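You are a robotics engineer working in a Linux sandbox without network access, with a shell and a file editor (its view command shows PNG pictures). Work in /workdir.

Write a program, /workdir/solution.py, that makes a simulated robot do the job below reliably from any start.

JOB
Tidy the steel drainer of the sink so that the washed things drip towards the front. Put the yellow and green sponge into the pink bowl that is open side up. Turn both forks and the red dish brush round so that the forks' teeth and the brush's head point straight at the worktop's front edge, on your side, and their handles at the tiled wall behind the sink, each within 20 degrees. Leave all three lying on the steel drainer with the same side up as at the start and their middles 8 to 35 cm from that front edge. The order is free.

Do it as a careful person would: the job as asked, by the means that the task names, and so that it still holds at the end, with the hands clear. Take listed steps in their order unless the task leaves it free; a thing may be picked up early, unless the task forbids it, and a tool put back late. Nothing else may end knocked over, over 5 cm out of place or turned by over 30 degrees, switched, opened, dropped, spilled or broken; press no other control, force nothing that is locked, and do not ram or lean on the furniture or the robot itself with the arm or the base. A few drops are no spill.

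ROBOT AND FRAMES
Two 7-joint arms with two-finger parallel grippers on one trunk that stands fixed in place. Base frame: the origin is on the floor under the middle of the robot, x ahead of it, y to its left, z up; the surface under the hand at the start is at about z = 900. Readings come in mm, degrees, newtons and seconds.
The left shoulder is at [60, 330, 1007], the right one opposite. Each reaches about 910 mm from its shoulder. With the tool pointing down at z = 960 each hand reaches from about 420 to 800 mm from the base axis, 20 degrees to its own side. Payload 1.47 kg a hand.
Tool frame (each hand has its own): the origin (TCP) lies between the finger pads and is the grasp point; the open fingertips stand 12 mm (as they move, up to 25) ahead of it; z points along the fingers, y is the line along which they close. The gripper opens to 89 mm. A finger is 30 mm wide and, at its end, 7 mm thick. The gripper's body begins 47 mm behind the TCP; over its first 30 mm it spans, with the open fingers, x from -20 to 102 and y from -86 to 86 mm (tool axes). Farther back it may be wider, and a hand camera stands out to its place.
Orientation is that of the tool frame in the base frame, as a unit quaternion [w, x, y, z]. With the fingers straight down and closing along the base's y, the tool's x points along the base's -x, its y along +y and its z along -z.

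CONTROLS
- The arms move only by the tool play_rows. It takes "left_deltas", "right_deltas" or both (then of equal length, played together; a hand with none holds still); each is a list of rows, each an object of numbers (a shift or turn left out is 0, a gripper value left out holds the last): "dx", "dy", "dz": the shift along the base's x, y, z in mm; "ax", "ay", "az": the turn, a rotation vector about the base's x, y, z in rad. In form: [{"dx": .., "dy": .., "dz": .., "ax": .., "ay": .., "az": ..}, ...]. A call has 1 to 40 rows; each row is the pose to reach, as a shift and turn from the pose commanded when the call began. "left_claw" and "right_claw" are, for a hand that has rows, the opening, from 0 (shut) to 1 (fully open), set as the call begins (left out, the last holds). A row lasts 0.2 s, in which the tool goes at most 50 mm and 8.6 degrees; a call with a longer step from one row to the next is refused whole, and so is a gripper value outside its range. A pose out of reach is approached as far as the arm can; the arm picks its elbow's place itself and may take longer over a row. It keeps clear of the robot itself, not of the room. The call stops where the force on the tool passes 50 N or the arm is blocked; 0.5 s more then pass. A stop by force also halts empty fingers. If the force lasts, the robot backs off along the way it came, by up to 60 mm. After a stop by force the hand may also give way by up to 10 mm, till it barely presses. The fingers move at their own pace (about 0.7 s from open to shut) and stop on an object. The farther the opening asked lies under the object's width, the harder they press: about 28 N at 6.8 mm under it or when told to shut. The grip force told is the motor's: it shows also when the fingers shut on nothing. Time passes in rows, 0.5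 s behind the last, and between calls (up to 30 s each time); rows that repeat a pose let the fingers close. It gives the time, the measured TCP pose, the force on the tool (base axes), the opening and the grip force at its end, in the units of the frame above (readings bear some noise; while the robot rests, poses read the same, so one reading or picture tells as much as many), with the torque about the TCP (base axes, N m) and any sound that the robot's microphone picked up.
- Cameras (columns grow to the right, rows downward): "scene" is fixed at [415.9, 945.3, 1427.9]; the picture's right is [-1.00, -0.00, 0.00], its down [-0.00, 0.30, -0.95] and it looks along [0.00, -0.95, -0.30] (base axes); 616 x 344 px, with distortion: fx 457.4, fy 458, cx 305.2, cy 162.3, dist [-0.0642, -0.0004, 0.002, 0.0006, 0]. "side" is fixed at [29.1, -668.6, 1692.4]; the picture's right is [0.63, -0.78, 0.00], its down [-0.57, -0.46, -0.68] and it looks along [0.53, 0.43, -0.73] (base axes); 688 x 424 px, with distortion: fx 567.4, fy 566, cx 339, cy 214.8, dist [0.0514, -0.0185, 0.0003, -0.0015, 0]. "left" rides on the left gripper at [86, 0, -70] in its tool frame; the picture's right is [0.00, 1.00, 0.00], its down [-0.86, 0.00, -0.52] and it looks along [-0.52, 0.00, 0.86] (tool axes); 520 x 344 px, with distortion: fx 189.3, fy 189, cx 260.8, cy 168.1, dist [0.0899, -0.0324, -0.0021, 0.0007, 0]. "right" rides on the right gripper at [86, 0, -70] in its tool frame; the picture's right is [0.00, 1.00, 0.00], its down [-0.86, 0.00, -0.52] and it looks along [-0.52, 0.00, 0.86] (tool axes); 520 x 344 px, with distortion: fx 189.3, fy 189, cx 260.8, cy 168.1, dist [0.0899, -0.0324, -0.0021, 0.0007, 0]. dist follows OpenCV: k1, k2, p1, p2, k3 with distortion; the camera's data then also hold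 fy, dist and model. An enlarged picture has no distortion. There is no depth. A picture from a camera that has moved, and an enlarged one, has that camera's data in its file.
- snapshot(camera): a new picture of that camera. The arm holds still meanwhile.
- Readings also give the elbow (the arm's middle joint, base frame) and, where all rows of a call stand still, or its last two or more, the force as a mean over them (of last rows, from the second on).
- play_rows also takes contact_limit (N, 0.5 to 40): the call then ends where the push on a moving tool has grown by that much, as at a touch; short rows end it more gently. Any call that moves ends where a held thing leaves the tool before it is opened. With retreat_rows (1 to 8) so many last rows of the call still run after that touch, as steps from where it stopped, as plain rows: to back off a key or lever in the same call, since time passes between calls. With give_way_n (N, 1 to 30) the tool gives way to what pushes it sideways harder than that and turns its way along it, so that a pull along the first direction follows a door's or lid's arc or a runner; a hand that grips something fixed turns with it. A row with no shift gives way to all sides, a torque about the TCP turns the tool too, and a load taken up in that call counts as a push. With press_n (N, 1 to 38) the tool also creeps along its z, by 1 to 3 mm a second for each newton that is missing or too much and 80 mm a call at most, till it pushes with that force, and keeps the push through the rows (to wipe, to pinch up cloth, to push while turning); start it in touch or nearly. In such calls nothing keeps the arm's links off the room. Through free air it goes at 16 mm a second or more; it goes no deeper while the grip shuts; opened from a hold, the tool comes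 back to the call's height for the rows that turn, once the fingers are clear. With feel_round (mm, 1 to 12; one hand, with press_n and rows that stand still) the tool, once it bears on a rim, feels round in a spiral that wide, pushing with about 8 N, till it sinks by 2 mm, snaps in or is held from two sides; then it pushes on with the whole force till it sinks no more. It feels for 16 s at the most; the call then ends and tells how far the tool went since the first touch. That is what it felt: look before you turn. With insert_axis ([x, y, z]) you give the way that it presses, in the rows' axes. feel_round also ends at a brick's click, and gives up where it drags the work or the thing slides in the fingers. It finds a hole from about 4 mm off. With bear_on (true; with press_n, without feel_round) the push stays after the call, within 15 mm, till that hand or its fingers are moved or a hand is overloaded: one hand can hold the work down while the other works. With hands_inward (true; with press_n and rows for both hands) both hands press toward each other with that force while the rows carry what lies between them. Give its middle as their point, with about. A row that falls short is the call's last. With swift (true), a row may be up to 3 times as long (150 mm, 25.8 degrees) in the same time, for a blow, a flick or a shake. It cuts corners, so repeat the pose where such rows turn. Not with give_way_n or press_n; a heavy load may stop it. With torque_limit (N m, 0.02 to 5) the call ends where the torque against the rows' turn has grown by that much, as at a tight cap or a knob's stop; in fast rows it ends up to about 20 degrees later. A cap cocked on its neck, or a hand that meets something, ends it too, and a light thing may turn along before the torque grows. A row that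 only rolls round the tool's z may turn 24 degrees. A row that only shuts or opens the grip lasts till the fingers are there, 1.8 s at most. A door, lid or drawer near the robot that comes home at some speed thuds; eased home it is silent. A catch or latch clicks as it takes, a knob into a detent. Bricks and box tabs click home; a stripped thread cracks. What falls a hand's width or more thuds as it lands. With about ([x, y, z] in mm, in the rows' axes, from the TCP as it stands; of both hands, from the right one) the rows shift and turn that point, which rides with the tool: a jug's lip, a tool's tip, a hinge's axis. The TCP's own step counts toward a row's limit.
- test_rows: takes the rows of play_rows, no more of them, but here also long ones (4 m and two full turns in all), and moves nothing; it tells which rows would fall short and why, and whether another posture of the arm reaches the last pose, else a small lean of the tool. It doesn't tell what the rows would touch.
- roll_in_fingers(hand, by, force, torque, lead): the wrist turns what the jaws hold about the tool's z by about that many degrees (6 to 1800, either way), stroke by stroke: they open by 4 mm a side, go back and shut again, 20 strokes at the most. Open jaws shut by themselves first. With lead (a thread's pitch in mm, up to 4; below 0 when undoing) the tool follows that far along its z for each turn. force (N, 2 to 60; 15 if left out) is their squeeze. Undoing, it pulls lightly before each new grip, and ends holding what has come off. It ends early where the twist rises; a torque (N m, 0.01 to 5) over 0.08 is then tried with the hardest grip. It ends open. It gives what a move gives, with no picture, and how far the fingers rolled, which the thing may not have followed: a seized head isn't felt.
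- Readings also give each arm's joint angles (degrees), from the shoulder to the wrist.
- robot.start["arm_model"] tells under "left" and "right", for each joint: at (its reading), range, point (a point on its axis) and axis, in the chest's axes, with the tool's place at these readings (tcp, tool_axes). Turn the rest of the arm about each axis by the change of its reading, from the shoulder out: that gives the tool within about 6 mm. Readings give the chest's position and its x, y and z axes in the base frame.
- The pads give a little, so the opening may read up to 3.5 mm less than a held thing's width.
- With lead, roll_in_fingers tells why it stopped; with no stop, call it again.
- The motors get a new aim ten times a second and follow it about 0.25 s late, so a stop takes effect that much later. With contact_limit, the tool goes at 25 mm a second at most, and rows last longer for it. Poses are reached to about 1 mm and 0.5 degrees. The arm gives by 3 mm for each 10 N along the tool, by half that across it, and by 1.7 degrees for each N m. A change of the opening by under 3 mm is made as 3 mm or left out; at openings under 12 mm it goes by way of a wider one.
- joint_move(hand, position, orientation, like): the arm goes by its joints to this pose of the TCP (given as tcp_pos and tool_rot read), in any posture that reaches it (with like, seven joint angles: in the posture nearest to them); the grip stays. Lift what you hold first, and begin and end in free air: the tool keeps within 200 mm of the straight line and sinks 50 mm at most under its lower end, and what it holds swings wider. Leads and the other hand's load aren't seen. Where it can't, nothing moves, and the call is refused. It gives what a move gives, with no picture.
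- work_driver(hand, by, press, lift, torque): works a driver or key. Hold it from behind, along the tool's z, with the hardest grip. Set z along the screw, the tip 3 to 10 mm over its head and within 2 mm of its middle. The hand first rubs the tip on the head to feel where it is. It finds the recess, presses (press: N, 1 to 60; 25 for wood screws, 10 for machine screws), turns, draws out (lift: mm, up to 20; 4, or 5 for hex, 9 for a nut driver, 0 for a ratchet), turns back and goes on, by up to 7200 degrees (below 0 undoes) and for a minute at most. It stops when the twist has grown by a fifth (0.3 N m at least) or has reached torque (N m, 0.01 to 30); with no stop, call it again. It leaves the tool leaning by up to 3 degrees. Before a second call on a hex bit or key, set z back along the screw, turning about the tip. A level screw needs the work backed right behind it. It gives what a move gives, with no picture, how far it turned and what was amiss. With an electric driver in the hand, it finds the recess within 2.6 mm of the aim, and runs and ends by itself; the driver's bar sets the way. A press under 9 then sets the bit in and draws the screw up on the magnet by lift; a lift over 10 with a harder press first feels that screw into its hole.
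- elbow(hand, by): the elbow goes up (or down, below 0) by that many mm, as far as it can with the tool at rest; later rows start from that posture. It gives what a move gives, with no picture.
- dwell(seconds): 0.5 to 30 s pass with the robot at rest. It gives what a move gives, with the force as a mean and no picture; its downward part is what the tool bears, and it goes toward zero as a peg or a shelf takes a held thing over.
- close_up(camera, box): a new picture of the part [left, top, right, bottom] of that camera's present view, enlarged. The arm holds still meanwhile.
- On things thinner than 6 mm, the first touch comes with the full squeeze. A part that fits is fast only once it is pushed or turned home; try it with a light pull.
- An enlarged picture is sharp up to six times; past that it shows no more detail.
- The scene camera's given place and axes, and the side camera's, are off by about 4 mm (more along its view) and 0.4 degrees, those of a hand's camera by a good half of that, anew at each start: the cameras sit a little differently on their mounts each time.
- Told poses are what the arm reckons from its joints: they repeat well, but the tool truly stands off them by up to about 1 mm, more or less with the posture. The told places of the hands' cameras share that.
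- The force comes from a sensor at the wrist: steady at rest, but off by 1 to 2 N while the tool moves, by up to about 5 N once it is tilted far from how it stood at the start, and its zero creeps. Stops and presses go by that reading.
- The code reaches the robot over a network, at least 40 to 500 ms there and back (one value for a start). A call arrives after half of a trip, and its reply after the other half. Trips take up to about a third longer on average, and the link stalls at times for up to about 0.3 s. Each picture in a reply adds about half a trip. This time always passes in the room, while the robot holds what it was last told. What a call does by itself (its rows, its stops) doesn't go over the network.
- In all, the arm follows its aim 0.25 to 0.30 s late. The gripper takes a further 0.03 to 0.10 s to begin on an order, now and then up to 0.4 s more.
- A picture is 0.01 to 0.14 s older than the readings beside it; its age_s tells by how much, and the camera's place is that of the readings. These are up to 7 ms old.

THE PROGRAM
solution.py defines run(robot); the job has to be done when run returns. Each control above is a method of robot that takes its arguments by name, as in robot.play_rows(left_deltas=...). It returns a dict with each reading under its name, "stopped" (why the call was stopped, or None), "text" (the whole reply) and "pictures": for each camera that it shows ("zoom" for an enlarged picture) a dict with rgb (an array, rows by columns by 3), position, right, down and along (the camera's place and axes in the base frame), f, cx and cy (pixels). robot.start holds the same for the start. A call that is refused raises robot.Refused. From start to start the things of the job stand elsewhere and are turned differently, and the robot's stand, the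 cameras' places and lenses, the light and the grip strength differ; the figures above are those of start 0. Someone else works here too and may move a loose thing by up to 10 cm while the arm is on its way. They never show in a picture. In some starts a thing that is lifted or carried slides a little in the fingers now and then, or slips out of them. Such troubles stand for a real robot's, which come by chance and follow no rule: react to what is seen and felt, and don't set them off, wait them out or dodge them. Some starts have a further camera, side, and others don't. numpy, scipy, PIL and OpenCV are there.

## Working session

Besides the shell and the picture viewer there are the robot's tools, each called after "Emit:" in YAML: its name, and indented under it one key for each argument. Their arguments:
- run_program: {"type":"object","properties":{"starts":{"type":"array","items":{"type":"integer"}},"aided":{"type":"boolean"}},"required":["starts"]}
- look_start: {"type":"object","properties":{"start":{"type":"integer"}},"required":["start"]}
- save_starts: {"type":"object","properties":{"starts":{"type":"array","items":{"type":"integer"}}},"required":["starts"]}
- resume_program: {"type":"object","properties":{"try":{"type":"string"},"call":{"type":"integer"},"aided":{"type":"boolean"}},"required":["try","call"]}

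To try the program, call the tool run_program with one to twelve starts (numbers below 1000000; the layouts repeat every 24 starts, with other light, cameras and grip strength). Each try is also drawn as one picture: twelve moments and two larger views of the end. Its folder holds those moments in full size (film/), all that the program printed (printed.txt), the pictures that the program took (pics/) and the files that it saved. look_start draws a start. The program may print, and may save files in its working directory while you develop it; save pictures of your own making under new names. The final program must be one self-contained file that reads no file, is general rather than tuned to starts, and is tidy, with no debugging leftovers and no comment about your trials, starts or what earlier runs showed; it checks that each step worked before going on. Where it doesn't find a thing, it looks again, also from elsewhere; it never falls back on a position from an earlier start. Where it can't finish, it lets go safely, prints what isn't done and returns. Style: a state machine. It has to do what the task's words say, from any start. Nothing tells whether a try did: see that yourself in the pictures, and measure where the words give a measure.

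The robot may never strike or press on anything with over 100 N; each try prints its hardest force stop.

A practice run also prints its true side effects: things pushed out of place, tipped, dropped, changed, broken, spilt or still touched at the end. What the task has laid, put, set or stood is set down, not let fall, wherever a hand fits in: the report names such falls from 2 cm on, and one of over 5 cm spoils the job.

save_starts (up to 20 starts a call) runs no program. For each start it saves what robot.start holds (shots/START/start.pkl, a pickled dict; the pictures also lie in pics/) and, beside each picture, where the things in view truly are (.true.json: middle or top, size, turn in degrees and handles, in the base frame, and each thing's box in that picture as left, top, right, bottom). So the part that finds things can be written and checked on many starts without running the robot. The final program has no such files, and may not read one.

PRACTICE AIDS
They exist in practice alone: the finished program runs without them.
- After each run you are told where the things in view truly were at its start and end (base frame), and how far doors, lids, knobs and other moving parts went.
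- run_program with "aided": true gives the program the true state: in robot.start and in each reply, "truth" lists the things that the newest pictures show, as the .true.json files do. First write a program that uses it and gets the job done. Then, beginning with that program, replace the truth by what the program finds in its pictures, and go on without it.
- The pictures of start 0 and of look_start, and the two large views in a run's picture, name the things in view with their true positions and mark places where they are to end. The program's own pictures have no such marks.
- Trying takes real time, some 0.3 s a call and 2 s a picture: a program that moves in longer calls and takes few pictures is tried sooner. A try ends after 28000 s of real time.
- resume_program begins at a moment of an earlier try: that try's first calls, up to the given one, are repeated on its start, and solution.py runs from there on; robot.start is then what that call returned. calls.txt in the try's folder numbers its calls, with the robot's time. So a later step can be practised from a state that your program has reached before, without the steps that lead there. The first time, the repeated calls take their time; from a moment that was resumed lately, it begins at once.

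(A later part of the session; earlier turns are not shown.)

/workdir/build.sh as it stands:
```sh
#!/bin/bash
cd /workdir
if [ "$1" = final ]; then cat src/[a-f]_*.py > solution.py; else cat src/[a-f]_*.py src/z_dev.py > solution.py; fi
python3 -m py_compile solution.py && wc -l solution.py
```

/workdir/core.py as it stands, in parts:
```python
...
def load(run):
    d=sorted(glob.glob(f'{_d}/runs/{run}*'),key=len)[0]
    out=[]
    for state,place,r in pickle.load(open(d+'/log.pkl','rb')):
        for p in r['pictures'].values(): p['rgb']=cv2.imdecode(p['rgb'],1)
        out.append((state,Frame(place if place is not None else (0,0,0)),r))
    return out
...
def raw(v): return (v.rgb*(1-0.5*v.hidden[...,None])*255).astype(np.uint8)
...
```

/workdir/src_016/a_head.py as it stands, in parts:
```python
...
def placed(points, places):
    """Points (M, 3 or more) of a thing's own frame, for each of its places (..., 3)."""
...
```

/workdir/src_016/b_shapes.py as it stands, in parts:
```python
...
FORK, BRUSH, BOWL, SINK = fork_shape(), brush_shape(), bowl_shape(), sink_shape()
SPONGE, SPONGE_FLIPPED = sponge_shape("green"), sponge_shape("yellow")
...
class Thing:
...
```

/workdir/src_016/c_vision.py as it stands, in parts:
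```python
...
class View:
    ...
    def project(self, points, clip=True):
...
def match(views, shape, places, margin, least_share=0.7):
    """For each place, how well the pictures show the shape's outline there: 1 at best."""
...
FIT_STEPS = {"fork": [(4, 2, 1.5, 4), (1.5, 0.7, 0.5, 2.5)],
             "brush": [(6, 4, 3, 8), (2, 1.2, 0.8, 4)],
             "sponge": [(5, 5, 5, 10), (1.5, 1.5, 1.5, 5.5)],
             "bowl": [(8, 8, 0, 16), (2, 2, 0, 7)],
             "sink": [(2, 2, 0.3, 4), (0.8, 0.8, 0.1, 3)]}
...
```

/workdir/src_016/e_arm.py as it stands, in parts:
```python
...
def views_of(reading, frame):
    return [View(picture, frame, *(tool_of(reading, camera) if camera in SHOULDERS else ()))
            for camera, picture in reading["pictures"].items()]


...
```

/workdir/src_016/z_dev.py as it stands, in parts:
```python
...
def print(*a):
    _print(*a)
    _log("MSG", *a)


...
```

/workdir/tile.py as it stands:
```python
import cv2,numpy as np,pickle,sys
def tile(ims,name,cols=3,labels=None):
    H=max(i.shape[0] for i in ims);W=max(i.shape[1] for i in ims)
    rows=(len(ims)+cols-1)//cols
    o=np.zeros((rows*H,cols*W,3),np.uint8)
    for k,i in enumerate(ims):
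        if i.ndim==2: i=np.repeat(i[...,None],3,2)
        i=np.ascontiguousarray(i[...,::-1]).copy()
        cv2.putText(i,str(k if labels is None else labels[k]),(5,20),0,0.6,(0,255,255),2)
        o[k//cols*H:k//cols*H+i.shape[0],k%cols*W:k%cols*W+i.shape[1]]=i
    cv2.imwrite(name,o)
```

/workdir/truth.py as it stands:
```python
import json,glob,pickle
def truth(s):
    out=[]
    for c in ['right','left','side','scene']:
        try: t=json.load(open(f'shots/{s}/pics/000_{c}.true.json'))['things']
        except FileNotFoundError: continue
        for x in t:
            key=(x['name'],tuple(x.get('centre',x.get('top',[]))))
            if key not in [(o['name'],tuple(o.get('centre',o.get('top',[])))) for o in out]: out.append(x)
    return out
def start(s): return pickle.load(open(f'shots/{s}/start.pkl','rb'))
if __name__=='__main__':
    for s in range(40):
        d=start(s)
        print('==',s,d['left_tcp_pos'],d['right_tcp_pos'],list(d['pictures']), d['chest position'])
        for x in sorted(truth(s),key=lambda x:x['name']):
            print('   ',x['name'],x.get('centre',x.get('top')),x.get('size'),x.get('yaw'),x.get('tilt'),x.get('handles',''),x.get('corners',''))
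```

```bash
cd /workdir && python3 - <<'E'
from core import *
for s in (0,5,21,23):
    L=load(f'017_start{s}')
    print(s,[st for st,_,_ in L][:16])
E
sed -n 1,50p runs/017_start21/log.txt | cut -c1-190
```

```text
0 ['SURVEY', 'SURVEY', 'SURVEY', 'SURVEY', 'APPROACH', 'GRASP', 'CARRY', 'FIND_BOWL', 'FIND_BOWL', 'RELEASE', 'SURVEY', 'SURVEY', 'SURVEY', 'SURVEY', 'APPROACH', 'GRASP']
5 ['SURVEY', 'SURVEY', 'SURVEY', 'SURVEY', 'APPROACH', 'GRASP', 'CARRY', 'FIND_BOWL', 'FIND_BOWL', 'RELEASE', 'SURVEY', 'SURVEY', 'SURVEY', 'SURVEY', 'APPROACH', 'GRASP']
21 ['SURVEY', 'SURVEY', 'SURVEY', 'SURVEY', 'APPROACH', 'GRASP', 'CARRY', 'FIND_BOWL', 'FIND_BOWL', 'RELEASE', 'SURVEY', 'SURVEY', 'SURVEY', 'SURVEY', 'SURVEY', 'SURVEY']
23 ['SURVEY', 'SURVEY', 'SURVEY', 'SURVEY', 'APPROACH', 'GRASP', 'CARRY', 'FIND_BOWL', 'FIND_BOWL', 'RELEASE', 'SURVEY', 'SURVEY', 'SURVEY', 'SURVEY', 'APPROACH', 'GRASP']
     1 t4 r [ 329.5 -330.6 1229.7  107.8    0.1] o88.7 g0.0 F[0.4, 0.1, 0.0]  q [  19  -31  -11  100   -6  110 -100] ez 1284  
     2 t8 l [  72.9  157.4 1136.1 -108.8    7.3] o88.7 g0.1 F[-0.4, 0.1, -0.3]  q [ 49 -17 -34 104  -4  85 -48] ez 1300  
     3 t11 l [ 120.8   30.1 1140.1    0.5   13.9] o88.7 g0.1 F[0.2, 0.4, -0.1]  q [ 41  13 -26  76  -7  86  62] ez 1282  
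     5 t13 l [ 114.9  -67.6 1139.3   -0.3   20. ] o88.7 g0.0 F[0.8, 0.6, -0.4]  q [ 39  37 -28  44  -1  93  62] ez 1214  
     7 t15 l [ 199.6   -0.5 1140.8   -0.1   45.2] o88.7 g0.0 F[1.0, 0.5, -0.3]  q [ 54  16 -38  87 -34  63  75] ez 1278  
     9 t18 l [ 214.9  190.7 1140.1  -20.    14.9] o88.7 g0.0 F[0.4, 0.7, -0.1]  q [ 51 -12 -47 101 -16  74  31] ez 1301  
    10 t19 l [ 214.9  190.5 1140.1  -20.    14.9] o88.7 g0.0 F[0.5, -0.1, -0.2] ELBOW q [ 51 -12 -47 101 -16  74  31] ez 1301  
SCENE [535.7  81.   45.1]  sponge(242,49|-8)1.00 fork(172,136|2)0.74 fork(161,-27|-1)0.76 brush(139,-105|-1)0.89 bowl(378,-46|0)1.00 bottle(251,-215|0)0.79 cpu 1.9
CHOOSE sponge [242.2  49.4  -8.4] 1.00 grasp [230.3  51.2 933.4  -8.4  12. ] 88.8 drop [377.3 -45.5 960.  -30.   28. ] z 1040
    12 t25 l [ 230.4   50.9 1034.2   -8.7   11.8] o88.7 g0.0 F[0.3, -0.1, -0.4]  q [ 44  24 -46  85  10  69  35] ez 1260  
    13 t26 l [ 231.4   52.  1033.9   -8.5   11.9] o88.7 g0.1 F[0.4, 0.3, -0.1] ELBOW q [ 33  21 -32  85   3  68  40] ez 1266  
APPROACH sponge [245.6  47.6  -7.1] 1.00 grasp [233.7  49.1 933.4  -7.1  12. ] 88.8 drop [377.3 -45.5 960.  -30.   28. ] z 1040
    15 t30 l [233.1  48.7 973.6  -6.9  11.9] o88.7 g0.0 F[0.3, 0.1, 0.2]  q [ 33  23 -31  92   4  59  42] ez 1260  
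    16 t33 l [233.9  48.6 932.4  -6.9  11.9] o88.7 g0.1 F[0.4, 0.2, -0.1]  q [ 33  25 -30  96   5  53  41] ez 1254  
    18 t36 l [233.6  48.2 935.9  -7.3  12.2] o42.8 g8.4 F[0.3, 0.1, 3.4]  q [ 33  24 -30  97   5  53  41] ez 1256  
    19 t37 l [233.6  49.8 952.2  -6.8  11.7] o43.5 g6.6 F[0.4, -0.1, -0.3]  q [ 33  24 -30  94   4  57  42] ez 1256  
    20 t38 l [233.6  48.9 955.4  -7.2  12.1] o43.5 g7.0 F[0.2, 0.1, -0.3]  q [ 33  24 -30  94   4  56  41] ez 1258  
    21 t40 l [ 233.5   49.9 1040.1   -7.3   12.1] o43.5 g6.1 F[0.3, 0.4, -0.2]  q [ 32  21 -30  84   3  68  41] ez 1265  
    22 t43 l [ 377.4  -46.  1041.3  -30.    27.9] o43.5 g7.2 F[0.6, 0.0, -0.4]  q [ 13  48 -22  46  10  60  14] ez 1166  
    24 t45 l [ 260.6  -19.6 1089.8   -0.1   40.2] o43.5 g6.5 F[1.0, 0.4, -0.3]  q [ 50  31 -48  78 -12  57  61] ez 1239  
    25 t46 l [ 260.   -20.1 1089.7   -0.    40.1] o43.5 g7.1 F[1.0, 0.4, -0.3] ELBOW q [ 44  29 -38  77 -19  58  65] ez 1245  
    27 t48 l [ 238.9   49.9 1088.4   -0.2   25.1] o43.5 g7.4 F[0.8, 0.2, -0.6]  q [ 41  17 -36  86 -11  65  56] ez 1275  
    29 t52 l [ 446.1   -9.7 1026.   -14.5   35.8] o43.5 g6.8 F[1.0, 0.6, -0.9]  q [ 11  52 -26  48   3  51  30] ez 1151  
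    30 t56 l [445.8 -11.2 976.5 -15.1  35.9] o43.5 g7.1 F[0.5, 0.7, -0.7]  q [ 13  52 -26  56   3  43  30] ez 1151  
    31 t59 l [445.6  -9.9 950.7 -14.5  36.2] o44.1 g7.4 F[0.7, 0.5, 1.5]  q [ 14  52 -26  60   3  39  32] ez 1149 STOP stopped in row 10 (left hand): touch 
    32 t60 l [445.4 -10.2 949.7 -14.6  35.8] o80.0 g0.0 F[0.9, 0.5, -0.4]  q [ 14  53 -26  59   3  40  32] ez 1148  
    33 t62 l [ 446.1   -9.1 1030.9  -14.5   36.1] o80.0 g0.0 F[1.1, 0.5, -0.7]  q [ 11  51 -26  48   3  52  30] ez 1153  
    35 t66 l [ 120.2   28.9 1139.4   -0.3   14.5] o80.0 g0.1 F[0.0, 0.2, -0.2]  q [ 42  14 -27  76  -7  85  62] ez 1280  
    36 t67 l [ 120.2   28.9 1139.5   -0.3   14.5] o88.7 g0.0 F[0.1, 0.2, -0.3]  q [ 42  14 -27  76  -7  85  62] ez 1280  
    38 t70 l [ 111.2  -58.4 1140.6    0.1   19.8] o88.7 g0.0 F[0.4, 0.0, 0.3]  q [ 40  34 -25  48  -4  92  64] ez 1224  
    40 t72 l [ 199.7    0.6 1139.3    0.    45.1] o88.7 g0.2 F[1.1, 0.8, -0.1]  q [ 51  16 -34  85 -35  64  76] ez 1277  
    42 t75 l [ 215.   189.1 1140.2  -19.9   14.9] o88.7 g0.0 F[0.4, 0.3, -0.2]  q [ 48 -10 -44 100 -15  74  31] ez 1302  
    44 t78 l [ 272.7   46.8 1139.9   -0.1   15.1] o88.7 g0.0 F[0.4, 0.3, -0.6]  q [ 28  36 -44  48  15  91  40] ez 1221  
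    45 t80 l [ 272.9   46.8 1140.6   -0.1   15.2] o88.7 g0.0 F[0.5, 0.5, 0.1] ELBOW q [ 23  34 -32  49   6  90  43] ez 1226  
    47 t83 l [ 177.2    0.  1139.3   -0.1   10.1] o88.7 g0.1 F[0.5, 0.0, -0.2]  q [ 30  33 -29  48   7  96  52] ez 1228  
    49 t85 l [  69.8  110.  1140.8    0.     8. ] o88.7 g0.1 F[0.2, 0.1, 0.3]  q [ 46  -5 -26  95  -9  86  66] ez 1303  
SCENE [537.3  81.   45.2] home fork(170,136|-1)0.78 fork(160,-26|-1)0.86 brush(137,-105|-1)0.92 bowl(433,-6|0)0.99 bottle(247,-211|0)0.81 cpu 4.6
CHOOSE fork [169.6 135.7  -1. ] 0.78 grasp [169.6 135.7 926.7  -1.    0. ] 31 drop [ 200.   105.   926.7 -180.     0. ] z 949
    51 t90 l [  70.3  109.8 1140.4    0.     7.9] o30.8 g0.2 F[0.2, 0.4, -0.2]  q [ 46  -5 -26  94  -9  86  66] ez 1303  
    52 t92 l [ 169.4  135.7 1030.    -1.1    0.2] o30.8 g0.0 F[0.0, 0.1, 0.2]  q [ 36   5 -34 101   3  74  46] ez 1295  
    53 t93 l [ 169.4  135.8 1026.6   -1.    -0.2] o30.8 g0.1 F[0.0, 0.2, 0.2]  q [ 36   5 -34 102   3  74  46] ez 1295  
APPROACH fork [169.1 136.4  -0. ] 0.94 grasp [169.1 136.4 926.7  -0.    0. ] 31 drop [ 200.   105.   926.7 -180.     0. ] z 949
    55 t96 l [168.3 135.9 967.2  -0.    0.1] o30.8 g0.0 F[-0.2, 0.2, -0.1]  q [ 36   7 -33 110   4  64  46] ez 1292  
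    56 t99 l [169.  137.  927.1  -0.   -0.2] o30.8 g0.0 F[0.0, -0.3, 0.4]  q [ 35  10 -33 114   6  58  44] ez 1289 STOP stopped in row 12 (left hand): touch 
    58 t101 l [169.  137.1 927.4  -0.   -0.2] o8.4 g28.1 F[-0.1, 0.4, 0.8]  q [ 35   9 -33 114   6  58  44] ez 1289  
    59 t102 l [168.6 136.1 948.6  -0.    0. ] o8.4 g27.6 F[-0.1, -0.1, -0.2]  q [ 35   8 -33 112   5  62  46] ez 1291  
    60 t106 l [185.6 119.8 948.3 -89.8  -0.1] o8.4 g27.1 F[-0.4, -0.4, -0.6]  q [ 25  12 -23 106   5  63 -45] ez 1283  
    61 t110 l [ 199.3  106.1  948.  -180.2    0. ] o8.4 g27.3 F[-0.2, -0.1, -0.8]  q [  17   15  -16  101    5   64 -135] ez 1276  
    62 t112 l [ 200.   104.3  927.4 -180.     0. ] o8.4 g28.2 F[0.1, 0.1, -0.1]  q [  17   17  -15  103    5   61 -135] ez 1273 STOP stopped in row 7 (left hand): touch 
    63 t113 l [ 200.   104.3  927.4 -180.     0. ] o27.9 g0.1 F[0.0, 0.0, 0.1]  q [  17   17  -15  103    5   61 -135] ez 1273  
```

View /workdir/runs/017_start21/film.png

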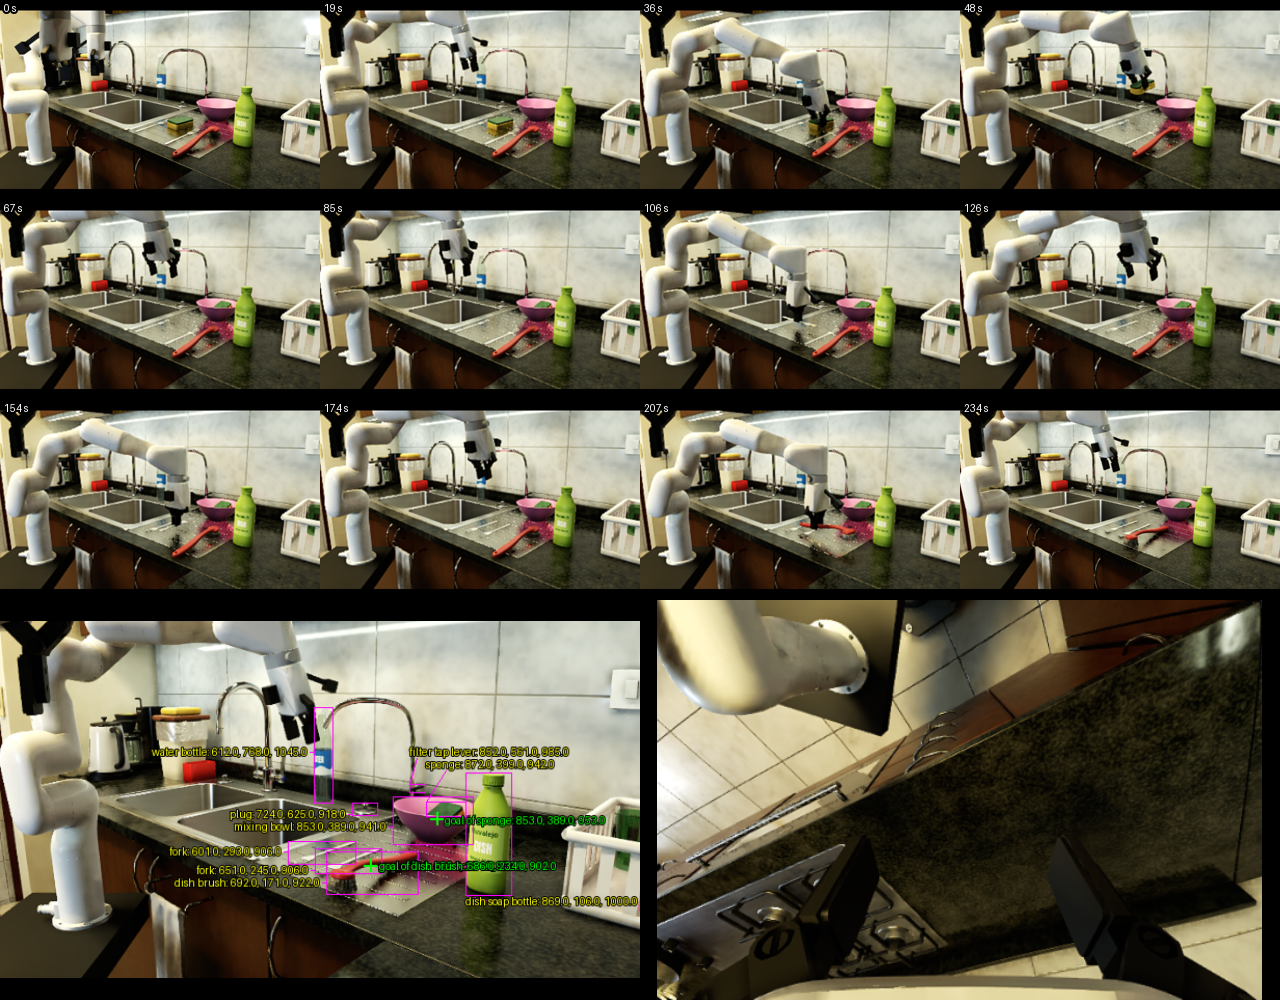

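```bash
cd /workdir && ./build.sh
```

```text
1201 solution.py
```

Emit:
run_program:
  starts: [312,313,314,315,316,317,318,319,320,321,322,323]

```text
start 312: the program ran to its end; ended at 183 s after 124 calls; force stops 0; side effects: none; picture: runs/018_start312/film.png
truly, at the start (base frame, mm): sponge middle [335.0, -217.0, 918.0]; mixing bowl middle [715.0, -335.0, 941.0], turned -163.0 degrees; fork middle [425.0, -135.0, 906.0], turned -90.0 degrees; steel drainer top [500.0, -270.0, 902.0], turned -90.0 degrees; fork middle [415.0, -300.0, 906.0], turned -90.0 degrees; dish brush middle [394.0, -380.0, 921.0], turned 0.0 degrees; dish soap bottle middle [504.0, -490.0, 1000.0], turned -90.0 degrees
truly, at the end (base frame, mm): sponge middle [716.0, -334.0, 940.0]; mixing bowl middle [715.0, -335.0, 941.0], turned -163.0 degrees; fork middle [485.0, -163.0, 906.0], turned 90.0 degrees; steel drainer top [500.0, -270.0, 902.0], turned -90.0 degrees; fork middle [485.0, -233.0, 906.0], turned 90.0 degrees; dish brush middle [435.0, -346.0, 922.0], turned -179.0 degrees; plug middle [804.0, -20.0, 918.0], turned -90.0 degrees; filter tap lever middle [849.0, -156.0, 985.0], turned to -0.0 degrees (shut 0.0, open 60.0); kitchen sink tap spout middle [732.0, 392.0, 1174.0], turned to 0.0 degrees (shut 0.0, open 60.0); water bottle middle [826.0, 160.0, 1045.0], turned -90.0 degrees; dish soap bottle middle [504.0, -490.0, 1000.0], turned -90.0 degrees
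truly, parts that move: kitchen sink tap spout turns from 0 (shut) to 60 (open) degrees: 0 at the start, 0 to 0 on the way, 0 at the end; filter tap lever turns from 0 (shut) to 60 (open) degrees: -0 at the start, -0 to -0 on the way, -0 at the end; worktop lamp switch turns from -7 (shut) to 7 (open) degrees: 7 at the start, 7 to 7 on the way, 7 at the end; pan cupboard door turns from 0 (shut) to 100 (open) degrees: 0 at the start, 0 to 0 on the way, 0 at the end
The drainer is tidy.

start 313: the program ran to its end; ended at 194 s after 130 calls; force stops 0; side effects: none; picture: runs/018_start313/film.png
truly, at the start (base frame, mm): sponge middle [390.0, -264.0, 918.0]; mixing bowl middle [719.0, -459.0, 941.0], turned -176.0 degrees; fork middle [362.0, -185.0, 906.0], turned -90.0 degrees; steel drainer top [450.0, -320.0, 902.0], turned -90.0 degrees; fork middle [352.0, -350.0, 906.0], turned -90.0 degrees; dish brush middle [357.0, -439.0, 921.0], turned -14.0 degrees; dish soap bottle middle [441.0, -540.0, 1000.0], turned -90.0 degrees; water bottle middle [776.0, 110.0, 1045.0], turned -90.0 degrees; plug middle [754.0, -70.0, 918.0], turned -90.0 degrees; napkin box middle [580.0, -475.0, 1556.0], turned -90.0 degrees
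truly, at the end (base frame, mm): sponge middle [726.0, -459.0, 939.0]; mixing bowl middle [719.0, -459.0, 941.0], turned -176.0 degrees; fork middle [438.0, -216.0, 906.0], turned 90.0 degrees; steel drainer top [450.0, -320.0, 902.0], turned -90.0 degrees; fork middle [438.0, -287.0, 906.0], turned 91.0 degrees; dish brush middle [441.0, -388.0, 922.0], turned -179.0 degrees; kitchen sink tap spout middle [682.0, 342.0, 1174.0], turned to 0.0 degrees (shut 0.0, open 60.0); plug middle [754.0, -70.0, 918.0], turned -90.0 degrees; filter tap lever middle [799.0, -206.0, 985.0], turned to -0.0 degrees (shut 0.0, open 60.0); water bottle middle [776.0, 110.0, 1045.0], turned -90.0 degrees; dish soap bottle middle [441.0, -540.0, 1000.0], turned -90.0 degrees
truly, parts that move: kitchen sink tap spout turns from 0 (shut) to 60 (open) degrees: 0 at the start, 0 to 0 on the way, 0 at the end; filter tap lever turns from 0 (shut) to 60 (open) degrees: -0 at the start, -0 to -0 on the way, -0 at the end; worktop lamp switch turns from -7 (shut) to 7 (open) degrees: 7 at the start, 7 to 7 on the way, 7 at the end; pan cupboard door turns from 0 (shut) to 100 (open) degrees: 0 at the start, 0 to 0 on the way, 0 at the end
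The drainer is tidy.

start 314: the program ran to its end; ended at 200 s after 129 calls; force stops 0; side effects: none; picture: runs/018_start314/film.png
truly, at the start (base frame, mm): sponge middle [399.0, -179.0, 918.0]; mixing bowl middle [759.0, -412.0, 941.0], turned -91.0 degrees; fork middle [559.0, -171.0, 907.0], turned 0.0 degrees; steel drainer top [550.0, -270.0, 902.0], turned -90.0 degrees; fork middle [522.0, -300.0, 906.0], turned -90.0 degrees; dish brush middle [501.0, -380.0, 922.0], turned 0.0 degrees; dish soap bottle middle [611.0, -490.0, 1000.0], turned -90.0 degrees
truly, at the end (base frame, mm): sponge middle [775.0, -408.0, 940.0]; mixing bowl middle [759.0, -412.0, 941.0], turned -91.0 degrees; fork middle [541.0, -160.0, 906.0], turned 90.0 degrees; steel drainer top [550.0, -270.0, 902.0], turned -90.0 degrees; fork middle [539.0, -230.0, 906.0], turned 90.0 degrees; dish brush middle [538.0, -310.0, 922.0], turned 179.0 degrees; plug middle [854.0, -20.0, 918.0], turned -90.0 degrees; filter tap lever middle [899.0, -156.0, 985.0], turned to -0.0 degrees (shut 0.0, open 60.0); water bottle middle [876.0, 160.0, 1045.0], turned -90.0 degrees; dish soap bottle middle [611.0, -490.0, 1000.0], turned -90.0 degrees
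truly, parts that move: filter tap lever turns from 0 (shut) to 60 (open) degrees: -0 at the start, -0 to -0 on the way, -0 at the end; worktop lamp switch turns from -7 (shut) to 7 (open) degrees: 7 at the start, 7 to 7 on the way, 7 at the end
The drainer is tidy.

start 315: the program ran to its end; ended at 192 s after 119 calls; force stops 0; side effects: none; picture: runs/018_start315/film.png
truly, at the start (base frame, mm): sponge middle [358.0, -254.0, 918.0]; mixing bowl middle [720.0, -175.0, 941.0], turned -88.0 degrees; fork middle [502.0, -124.0, 906.0], turned -98.0 degrees; steel drainer top [500.0, -270.0, 902.0], turned -90.0 degrees; fork middle [515.0, -351.0, 906.0], turned -92.0 degrees; dish brush middle [452.0, -418.0, 922.0], turned -7.0 degrees; dish soap bottle middle [590.0, -531.0, 1000.0], turned -90.0 degrees
truly, at the end (base frame, mm): sponge middle [732.0, -175.0, 938.0]; mixing bowl middle [720.0, -175.0, 941.0], turned -88.0 degrees; fork middle [488.0, -164.0, 906.0], turned 89.0 degrees; steel drainer top [500.0, -270.0, 902.0], turned -90.0 degrees; fork middle [489.0, -233.0, 906.0], turned 90.0 degrees; dish brush middle [488.0, -354.0, 922.0], turned 179.0 degrees; plug middle [804.0, -20.0, 918.0], turned -90.0 degrees; filter tap lever middle [849.0, -156.0, 985.0], turned to -0.0 degrees (shut 0.0, open 60.0); kitchen sink tap spout middle [732.0, 392.0, 1174.0], turned to 0.0 degrees (shut 0.0, open 60.0); water bottle middle [826.0, 160.0, 1045.0], turned -90.0 degrees
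truly, parts that move: kitchen sink tap spout turns from 0 (shut) to 60 (open) degrees: 0 at the start, 0 to 0 on the way, 0 at the end; filter tap lever turns from 0 (shut) to 60 (open) degrees: -0 at the start, -0 to -0 on the way, -0 at the end; pan cupboard door turns from 0 (shut) to 100 (open) degrees: 0 at the start, 0 to 0 on the way, 0 at the end
The drainer is tidy.

start 316: the program ran to its end; ended at 217 s after 152 calls; force stops 0; side effects: none; picture: runs/018_start316/film.png
truly, at the start (base frame, mm): sponge middle [286.0, -271.0, 918.0]; mixing bowl middle [759.0, -367.0, 941.0], turned 95.0 degrees; fork middle [362.0, -177.0, 906.0], turned -91.0 degrees; steel drainer top [450.0, -320.0, 902.0], turned -90.0 degrees; fork middle [371.0, -350.0, 906.0], turned -90.0 degrees; dish brush middle [350.0, -430.0, 921.0], turned 0.0 degrees; dish soap bottle middle [460.0, -540.0, 1000.0], turned -90.0 degrees
truly, at the end (base frame, mm): sponge middle [771.0, -365.0, 938.0]; mixing bowl middle [759.0, -367.0, 941.0], turned 95.0 degrees; fork middle [438.0, -215.0, 906.0], turned 90.0 degrees; steel drainer top [450.0, -320.0, 902.0], turned -90.0 degrees; fork middle [438.0, -285.0, 906.0], turned 90.0 degrees; dish brush middle [446.0, -385.0, 922.0], turned 180.0 degrees; kitchen sink tap spout middle [682.0, 342.0, 1174.0], turned to 0.0 degrees (shut 0.0, open 60.0); plug middle [754.0, -70.0, 918.0], turned -90.0 degrees; filter tap lever middle [799.0, -206.0, 985.0], turned to -0.0 degrees (shut 0.0, open 60.0); water bottle middle [776.0, 110.0, 1045.0], turned -90.0 degrees; dish soap bottle middle [460.0, -540.0, 1000.0], turned -90.0 degrees
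truly, parts that move: kitchen sink tap spout turns from 0 (shut) to 60 (open) degrees: 0 at the start, 0 to 0 on the way, 0 at the end; filter tap lever turns from 0 (shut) to 60 (open) degrees: -0 at the start, -0 to -0 on the way, -0 at the end; worktop lamp switch turns from -7 (shut) to 7 (open) degrees: 7 at the start, 7 to 7 on the way, 7 at the end; pan cupboard door turns from 0 (shut) to 100 (open) degrees: 0 at the start, 0 to 0 on the way, 0 at the end
GRASP: the brush has been moved
The drainer is tidy.

start 317: the program ran to its end; ended at 234 s after 145 calls; force stops 0; side effects: none; picture: runs/018_start317/film.png
truly, at the start (base frame, mm): sponge middle [612.0, -255.0, 918.0]; mixing bowl middle [798.0, -466.0, 940.0], turned 26.0 degrees; fork middle [522.0, -153.0, 906.0], turned -73.0 degrees; steel drainer top [500.0, -270.0, 902.0], turned -90.0 degrees; fork middle [501.0, -367.0, 906.0], turned -90.0 degrees; dish brush middle [480.0, -448.0, 920.0], turned 0.0 degrees; dish soap bottle middle [590.0, -557.0, 1000.0], turned -90.0 degrees
truly, at the end (base frame, mm): sponge middle [807.0, -464.0, 939.0]; mixing bowl middle [798.0, -466.0, 940.0], turned 26.0 degrees; fork middle [487.0, -161.0, 906.0], turned 89.0 degrees; steel drainer top [500.0, -270.0, 902.0], turned -90.0 degrees; fork middle [486.0, -230.0, 906.0], turned 90.0 degrees; dish brush middle [493.0, -351.0, 922.0], turned 180.0 degrees; plug middle [804.0, -20.0, 918.0], turned -90.0 degrees; filter tap lever middle [849.0, -156.0, 985.0], turned to -0.0 degrees (shut 0.0, open 60.0); kitchen sink tap spout middle [732.0, 392.0, 1174.0], turned to 0.0 degrees (shut 0.0, open 60.0); water bottle middle [826.0, 160.0, 1045.0], turned -90.0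 degrees
truly, parts that move: kitchen sink tap spout turns from 0 (shut) to 60 (open) degrees: 0 at the start, 0 to 0 on the way, 0 at the end; filter tap lever turns from 0 (shut) to 60 (open) degrees: -0 at the start, -0 to -0 on the way, -0 at the end; worktop lamp switch turns from -7 (shut) to 7 (open) degrees: 7 at the start, 7 to 7 on the way, 7 at the end
GRASP: the brush has been moved
The drainer is tidy.

start 318: the program ran to its end; ended at 233 s after 121 calls; force stops 0; side effects: none; picture: runs/018_start318/film.png
truly, at the start (base frame, mm): sponge middle [455.0, -207.0, 918.0]; mixing bowl middle [709.0, -292.0, 941.0], turned 53.0 degrees; fork middle [453.0, -135.0, 906.0], turned -90.0 degrees; steel drainer top [500.0, -270.0, 902.0], turned -90.0 degrees; fork middle [443.0, -300.0, 906.0], turned -90.0 degrees; dish brush middle [422.0, -380.0, 921.0], turned 0.0 degrees; dish soap bottle middle [532.0, -490.0, 1000.0], turned -90.0 degrees
truly, at the end (base frame, mm): sponge middle [711.0, -291.0, 940.0]; mixing bowl middle [709.0, -292.0, 941.0], turned 53.0 degrees; fork middle [489.0, -162.0, 906.0], turned 89.0 degrees; steel drainer top [500.0, -270.0, 902.0], turned -90.0 degrees; fork middle [488.0, -232.0, 906.0], turned 90.0 degrees; dish brush middle [459.0, -352.0, 922.0], turned 179.0 degrees; plug middle [804.0, -20.0, 918.0], turned -90.0 degrees; filter tap lever middle [849.0, -156.0, 985.0], turned to -0.0 degrees (shut 0.0, open 60.0); kitchen sink tap spout middle [732.0, 392.0, 1174.0], turned to 0.0 degrees (shut 0.0, open 60.0); water bottle middle [826.0, 160.0, 1045.0], turned -90.0 degrees; dish soap bottle middle [532.0, -490.0, 1000.0], turned -90.0 degrees
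truly, parts that move: kitchen sink tap spout turns from 0 (shut) to 60 (open) degrees: 0 at the start, 0 to 0 on the way, 0 at the end; filter tap lever turns from 0 (shut) to 60 (open) degrees: -0 at the start, -0 to -0 on the way, -0 at the end; worktop lamp switch turns from -7 (shut) to 7 (open) degrees: 7 at the start, 7 to 7 on the way, 7 at the end
The drainer is tidy.

start 319: the program ran to its end; ended at 188 s after 120 calls; force stops 0; side effects: none; picture: runs/018_start319/film.png
truly, at the start (base frame, mm): sponge middle [589.0, -216.0, 918.0]; mixing bowl middle [764.0, -411.0, 941.0], turned -50.0 degrees; fork middle [484.0, -119.0, 907.0], turned -82.0 degrees; steel drainer top [500.0, -270.0, 902.0], turned -90.0 degrees; fork middle [443.0, -353.0, 906.0], turned -90.0 degrees; dish brush middle [480.0, -403.0, 922.0], turned 0.0 degrees; dish soap bottle middle [590.0, -513.0, 1000.0], turned -90.0 degrees
truly, at the end (base frame, mm): sponge middle [781.0, -411.0, 939.0]; mixing bowl middle [764.0, -411.0, 941.0], turned -50.0 degrees; fork middle [487.0, -162.0, 906.0], turned 90.0 degrees; steel drainer top [500.0, -270.0, 902.0], turned -90.0 degrees; fork middle [489.0, -232.0, 906.0], turned 89.0 degrees; dish brush middle [489.0, -354.0, 922.0], turned 180.0 degrees; plug middle [804.0, -20.0, 918.0], turned -90.0 degrees; filter tap lever middle [849.0, -156.0, 985.0], turned to -0.0 degrees (shut 0.0, open 60.0); kitchen sink tap spout middle [732.0, 392.0, 1174.0], turned to 0.0 degrees (shut 0.0, open 60.0); water bottle middle [826.0, 160.0, 1045.0], turned -90.0 degrees
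truly, parts that move: kitchen sink tap spout turns from 0 (shut) to 60 (open) degrees: 0 at the start, 0 to 0 on the way, 0 at the end; filter tap lever turns from 0 (shut) to 60 (open) degrees: -0 at the start, -0 to -0 on the way, -0 at the end; worktop lamp switch turns from -7 (shut) to 7 (open) degrees: 7 at the start, 7 to 7 on the way, 7 at the end; pan cupboard door turns from 0 (shut) to 100 (open) degrees: 0 at the start, 0 to 0 on the way, 0 at the end
The drainer is tidy.

start 320: the program ran to its end; ended at 228 s after 122 calls; force stops 0; side effects: none; picture: runs/018_start320/film.png
truly, at the start (base frame, mm): sponge middle [403.0, -186.0, 918.0]; mixing bowl middle [781.0, -236.0, 941.0], turned 104.0 degrees; fork middle [582.0, -182.0, 907.0], turned -168.0 degrees; steel drainer top [550.0, -270.0, 902.0], turned -90.0 degrees; fork middle [551.0, -348.0, 906.0], turned -90.0 degrees; dish brush middle [530.0, -428.0, 922.0], turned 0.0 degrees; dish soap bottle middle [640.0, -538.0, 1000.0], turned -90.0 degrees
truly, at the end (base frame, mm): sponge middle [796.0, -236.0, 939.0]; mixing bowl middle [781.0, -236.0, 941.0], turned 104.0 degrees; fork middle [540.0, -166.0, 906.0], turned 90.0 degrees; steel drainer top [550.0, -270.0, 902.0], turned -90.0 degrees; fork middle [540.0, -237.0, 906.0], turned 90.0 degrees; dish brush middle [545.0, -358.0, 922.0], turned -180.0 degrees; plug middle [854.0, -20.0, 918.0], turned -90.0 degrees; filter tap lever middle [899.0, -156.0, 985.0], turned to -0.0 degrees (shut 0.0, open 60.0); water bottle middle [876.0, 160.0, 1045.0], turned -90.0 degrees
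truly, parts that move: filter tap lever turns from 0 (shut) to 60 (open) degrees: -0 at the start, -0 to -0 on the way, -0 at the end
The drainer is tidy.

start 321: the program ran to its end; ended at 356 s after 191 calls; force stops 0; side effects: none; picture: runs/018_start321/film.png
truly, at the start (base frame, mm): sponge middle [460.0, -272.0, 918.0]; mixing bowl middle [665.0, -461.0, 941.0], turned -9.0 degrees; fork middle [422.0, -185.0, 906.0], turned -90.0 degrees; steel drainer top [450.0, -320.0, 902.0], turned -90.0 degrees; fork middle [412.0, -350.0, 906.0], turned -90.0 degrees; dish brush middle [353.0, -431.0, 921.0], turned 15.0 degrees; dish soap bottle middle [501.0, -540.0, 1000.0], turned -90.0 degrees
truly, at the end (base frame, mm): sponge middle [663.0, -457.0, 939.0]; mixing bowl middle [665.0, -461.0, 941.0], turned -9.0 degrees; fork middle [434.0, -212.0, 906.0], turned 89.0 degrees; steel drainer top [450.0, -320.0, 902.0], turned -90.0 degrees; fork middle [432.0, -282.0, 906.0], turned 90.0 degrees; dish brush middle [410.0, -382.0, 922.0], turned 179.0 degrees; kitchen sink tap spout middle [682.0, 342.0, 1174.0], turned to 0.0 degrees (shut 0.0, open 60.0); plug middle [754.0, -70.0, 918.0], turned -90.0 degrees; filter tap lever middle [799.0, -206.0, 985.0], turned to -0.0 degrees (shut 0.0, open 60.0); water bottle middle [776.0, 110.0, 1045.0], turned -90.0 degrees; dish soap bottle middle [501.0, -540.0, 1000.0], turned -90.0 degrees
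truly, parts that move: kitchen sink tap spout turns from 0 (shut) to 60 (open) degrees: 0 at the start, 0 to 0 on the way, 0 at the end; filter tap lever turns from 0 (shut) to 60 (open) degrees: -0 at the start, -0 to -0 on the way, -0 at the end; worktop lamp switch turns from -7 (shut) to 7 (open) degrees: 7 at the start, 7 to 7 on the way, 7 at the end
GRASP: the brush has been moved
GRASP: the brush has been moved
GRASP: the brush has been moved
The drainer is tidy.

start 322: the program ran to its end; ended at 208 s after 121 calls; force stops 0; side effects: none; picture: runs/018_start322/film.png
truly, at the start (base frame, mm): sponge middle [457.0, -242.0, 918.0]; mixing bowl middle [804.0, -324.0, 941.0], turned 70.0 degrees; fork middle [511.0, -156.0, 906.0], turned -90.0 degrees; steel drainer top [500.0, -270.0, 902.0], turned -90.0 degrees; fork middle [501.0, -321.0, 906.0], turned -90.0 degrees; dish brush middle [480.0, -401.0, 922.0], turned 0.0 degrees; dish soap bottle middle [590.0, -511.0, 1000.0], turned -90.0 degrees
truly, at the end (base frame, mm): sponge middle [816.0, -319.0, 938.0]; mixing bowl middle [804.0, -324.0, 941.0], turned 70.0 degrees; fork middle [485.0, -157.0, 906.0], turned 89.0 degrees; steel drainer top [500.0, -270.0, 902.0], turned -90.0 degrees; fork middle [482.0, -227.0, 906.0], turned 89.0 degrees; dish brush middle [484.0, -348.0, 922.0], turned 179.0 degrees; plug middle [804.0, -20.0, 918.0], turned -90.0 degrees; filter tap lever middle [849.0, -156.0, 985.0], turned to -0.0 degrees (shut 0.0, open 60.0); water bottle middle [826.0, 160.0, 1045.0], turned -90.0 degrees
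truly, parts that move: kitchen sink tap spout turns from 0 (shut) to 60 (open) degrees: 0 at the start, 0 to 0 on the way, 0 at the end; filter tap lever turns from 0 (shut) to 60 (open) degrees: -0 at the start, -0 to -0 on the way, -0 at the end; worktop lamp switch turns from -7 (shut) to 7 (open) degrees: 7 at the start, 7 to 7 on the way, 7 at the end
The drainer is tidy.

start 323: the program ran to its end; ended at 196 s after 120 calls; force stops 0; side effects: none; picture: runs/018_start323/film.png
truly, at the start (base frame, mm): sponge middle [399.0, -185.0, 918.0]; mixing bowl middle [845.0, -317.0, 941.0], turned -29.0 degrees; fork middle [561.0, -174.0, 906.0], turned -90.0 degrees; steel drainer top [550.0, -270.0, 902.0], turned -90.0 degrees; fork middle [557.0, -288.0, 906.0], turned -57.0 degrees; dish brush middle [530.0, -419.0, 922.0], turned 0.0 degrees
truly, at the end (base frame, mm): sponge middle [869.0, -316.0, 945.0]; mixing bowl middle [845.0, -317.0, 941.0], turned -29.0 degrees; fork middle [542.0, -163.0, 906.0], turned 89.0 degrees; steel drainer top [550.0, -270.0, 902.0], turned -90.0 degrees; fork middle [542.0, -233.0, 906.0], turned 90.0 degrees; dish brush middle [544.0, -354.0, 922.0], turned 180.0 degrees; plug middle [854.0, -20.0, 918.0], turned -90.0 degrees; filter tap lever middle [899.0, -156.0, 985.0], turned to -0.0 degrees (shut 0.0, open 60.0); water bottle middle [876.0, 160.0, 1045.0], turned -90.0 degrees
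truly, parts that move: filter tap lever turns from 0 (shut) to 60 (open) degrees: -0 at the start, -0 to -0 on the way, -0 at the end; worktop lamp switch turns from -7 (shut) to 7 (open) degrees: 7 at the start, 7 to 7 on the way, 7 at the end
The drainer is tidy.
```

```bash
cd /workdir && for s in 316 317 321; do echo == $s; grep -hE "^(SCENE|CHOOSE brush|APPROACH brush|MSG)" runs/018_start$s/log.txt | tail -n +4 | sed -E 's/fork\([^)]*\)[0-9.]+ //g' | cut -c1-200; done
cat > t_un.py <<'E'
from core import *
import re,sys
def unmoved_scores(views,thing):
    offsets = np.array(list(product(np.arange(-105, 106, 3.0), np.arange(-15, 16, 1.5), (-2, 0, 2))))
    places = placed(offsets, thing.place) + [0, 0, thing.place[2]]
    scores = match(views, thing.shape, places, FIT_STEPS[thing.name][-1][3], least_share=0.4)
    m=(np.abs(offsets[:, 0]) < 16) & (np.abs(offsets[:, 1]) < 7)
    return scores[m].max(),offsets[m][scores[m].argmax()],scores.max(),offsets[scores.argmax()]
ims=[];labs=[]
for run in sys.argv[1:]:
    L=load(run);d=sorted(glob.glob(f'runs/{run}*'),key=len)[0]
    ap=[l for l in open(d+'/log.txt') if l.startswith('APPROACH')]
    G=[(F,r) for st,F,r in L if st=='GRASP']
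    for l,(F,r) in zip(ap,G):
        name=l.split()[1]
        place=np.array(list(map(float,re.search(r'\[(.*?)\]',l).group(1).split())))
        t=Thing({'brush':BRUSH,'fork':FORK,'sponge':SPONGE}[name],place,1)
        v=views_of(r,F)
        a=unmoved_scores(v,t)
        print(run,name,place,'here %.2f'%a[0],a[1],'best %.2f'%a[2],a[3])
        if name=='brush':
            im=raw(v[0]).copy()
            for c,rw in zip(*v[0].project(placed(BRUSH.outline[:,:3],place))): cv2.circle(im,(int(c),int(rw)),1,(0,255,255),-1)
            ims.append(im);labs.append(run)
tile(ims,'view/un.png',3,labs)
E
python3 t_un.py 018_start316 018_start317 018_start321
```

```text
== 316
SCENE [ 238.5 -320.5    0.1] home brush(111,-109|-0)0.92 bowl(512,-45|0)0.88 bottle(222,-213|0)0.84 cpu 1.7
CHOOSE brush [ 110.6 -108.7   -0.2] 0.92 grasp [ 100.6 -108.7  933.3   -0.2    0. ] 54 drop [ 210.   -65.   933.3 -180.     0. ] z 955
APPROACH brush [ 115.9 -109.3   -0.1] 0.96 grasp [ 105.9 -109.3  933.3   -0.1    0. ] 54 drop [ 210.   -65.   933.3 -180.     0. ] z 955
MSG GRASP: the brush has been moved
SCENE [ 237.8 -320.     0. ] home brush(105,-23|7)0.94 bowl(512,-45|0)0.87 bottle(223,-214|0)0.82 cpu 1.9
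CHOOSE brush [105.5 -23.4   6.6] 0.94 grasp [ 95.6 -24.5 933.3   6.6   0. ] 54 drop [ 210.   -65.   933.3 -180.     0. ] z 955
APPROACH brush [105.3 -23.8   7. ] 1.00 grasp [ 95.4 -25.  933.3   7.    0. ] 54 drop [ 210.   -65.   933.3 -180.     0. ] z 955
SCENE [ 238.2 -320.     0. ] home brush(211,-63|-180)0.95 bowl(512,-45|0)0.86 bottle(223,-214|0)0.82 cpu 1.6
MSG The drainer is tidy.
== 317
SCENE [ 287.7 -263.7   -0.5] home brush(192,-180|-1)0.91 bowl(504,-190|0)0.85 bottle(306,-285|0)0.77 cpu 1.8
CHOOSE brush [ 192.4 -179.7   -0.6] 0.91 grasp [ 182.4 -179.6  933.3   -0.6    0. ] 54 drop [ 210.   -85.   933.3 -180.     0. ] z 955
APPROACH brush [ 196.8 -181.8   -0.9] 1.00 grasp [ 186.8 -181.7  933.3   -0.9    0. ] 54 drop [ 210.   -85.   933.3 -180.     0. ] z 955
MSG GRASP: the brush has been moved
SCENE [ 287.6 -263.5   -0.5] home brush(288,-186|-3)0.89 bowl(504,-190|0)0.86 bottle(305,-286|0)0.77 cpu 1.6
CHOOSE brush [ 287.6 -186.3   -3. ] 0.89 grasp [ 262.6 -184.9  933.3   -3.     0. ] 54 drop [ 225.   -85.   933.3 -180.     0. ] z 955
APPROACH brush [ 294.2 -189.5   -3.4] 1.00 grasp [ 254.3 -187.1  933.3   -3.4    0. ] 54 drop [ 240.   -85.   933.3 -180.     0. ] z 955
SCENE [ 287.7 -264.7   -0.5] home brush(207,-81|-179)0.94 bowl(499,-187|0)0.78 bottle(306,-284|0)0.77 cpu 1.8
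MSG The drainer is tidy.
== 321
SCENE [ 235.1 -316.    -0.2] home brush(118,-110|15)0.90 bowl(424,-136|0)0.99 bottle(265,-214|0)0.80 cpu 2.0
CHOOSE brush [ 118.2 -110.1   15. ] 0.90 grasp [ 108.5 -112.7  933.3   15.     0. ] 54 drop [ 185.   -75.   933.3 -180.     0. ] z 955
APPROACH brush [ 114.6 -113.3   15.3] 0.97 grasp [ 105.  -116.   933.3   15.3    0. ] 54 drop [ 185.   -75.   933.3 -180.     0. ] z 955
MSG GRASP: the brush has been moved
SCENE [ 235.9 -316.7   -0.1] home brush(117,-110|15)0.89 bowl(424,-135|0)1.00 bottle(264,-214|0)0.79 cpu 1.6
CHOOSE brush [ 117.3 -109.6   14.8] 0.89 grasp [ 107.6 -112.1  933.3   14.8    0. ] 54 drop [ 185.   -65.   933.3 -180.     0. ] z 955
APPROACH brush [ 113.3 -112.5   15.1] 0.97 grasp [ 103.6 -115.1  933.3   15.1    0. ] 54 drop [ 185.   -65.   933.3 -180.     0. ] z 955
MSG GRASP: the brush has been moved
SCENE [ 236.2 -317.    -0.1] home brush(117,-109|15)0.90 bowl(424,-135|0)0.99 bottle(263,-214|0)0.80 cpu 1.7
CHOOSE brush [ 116.9 -109.2   14.9] 0.90 grasp [ 107.3 -111.7  933.3   14.9    0. ] 54 drop [ 185.   -75.   933.3 -180.     0. ] z 955
APPROACH brush [ 113.3 -112.3   15.2] 0.97 grasp [ 103.6 -114.9  933.3   15.2    0. ] 54 drop [ 185.   -75.   933.3 -180.     0. ] z 955
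MSG GRASP: the brush has been moved
SCENE [ 235.9 -316.2   -0.2] home brush(118,-110|15)0.89 bowl(424,-135|0)0.98 bottle(264,-213|0)0.80 cpu 1.7
CHOOSE brush [ 117.7 -109.9   15. ] 0.89 grasp [ 108.  -112.5  933.3   15.     0. ] 54 drop [ 185.   -65.   933.3 -180.     0. ] z 955
APPROACH brush [ 113.8 -112.8   15.2] 0.97 grasp [ 104.2 -115.4  933.3   15.2    0. ] 54 drop [ 185.   -65.   933.3 -180.     0. ] z 955
SCENE [ 236.  -317.2   -0.1] home brush(173,-60|179)0.91 bowl(424,-136|0)0.98 bottle(263,-214|0)0.80 cpu 2.0
MSG The drainer is tidy.
018_start316 sponge [ 47.8  49.5 104.9] here 1.00 [-6. -3.  0.] best 1.00 [-6. -3.  0.]
018_start316 fork [123.2 143.5  -0.8] here 0.98 [3. 0. 0.] best 0.98 [3. 0. 0.]
018_start316 fork [132.6 -29.6   0.2] here 0.97 [3. 0. 0.] best 0.97 [3. 0. 0.]
018_start316 brush [ 115.9 -109.3   -0.1] here 0.00 [-15.  -6.  -2.] best 0.00 [-105.  -15.   -2.]
018_start316 brush [105.3 -23.8   7. ] here 0.98 [6.  1.5 0. ] best 0.98 [6.  1.5 0. ]
018_start317 sponge [323.   12.    7.9] here 1.00 [ 0. -3. -2.] best 1.00 [ 0. -3. -2.]
018_start317 fork [230.7 113.5  17.2] here 0.95 [ 3.  -1.5  0. ] best 0.95 [ 3.  -1.5  0. ]
018_start317 fork [ 210.9 -100.2    0.1] here 0.95 [ 3.  -1.5  0. ] best 0.95 [ 3.  -1.5  0. ]
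018_start317 brush [ 196.8 -181.8   -0.9] here 0.48 [ 9.  -1.5 -2. ] best 1.00 [99.  -4.5 -2. ]
018_start317 brush [ 294.2 -189.5   -3.4] here 0.90 [-3.  -1.5  0. ] best 0.90 [-3.  -1.5  0. ]
018_start321 sponge [226.2  47.9  99.7] here 0.93 [ 0. -3.  0.] best 0.93 [ 0. -3.  0.]
018_start321 fork [182.4 134.7   0.1] here 0.95 [3. 0. 0.] best 0.95 [3. 0. 0.]
018_start321 fork [172.8 -30.    0. ] here 0.96 [ 3.  -1.5  0. ] best 0.96 [ 3.  -1.5  0. ]
018_start321 brush [ 114.6 -113.3   15.3] here 0.75 [6. 0. 2.] best 0.83 [102.  -3.  -2.]
018_start321 brush [ 113.3 -112.5   15.1] here 0.75 [3. 0. 0.] best 0.82 [96. -3. -2.]
018_start321 brush [ 113.3 -112.3   15.2] here 0.76 [3. 0. 0.] best 0.82 [102.   -1.5   0. ]
018_start321 brush [ 113.8 -112.8   15.2] here 0.77 [3. 0. 0.] best 0.82 [102.   -1.5   0. ]
```

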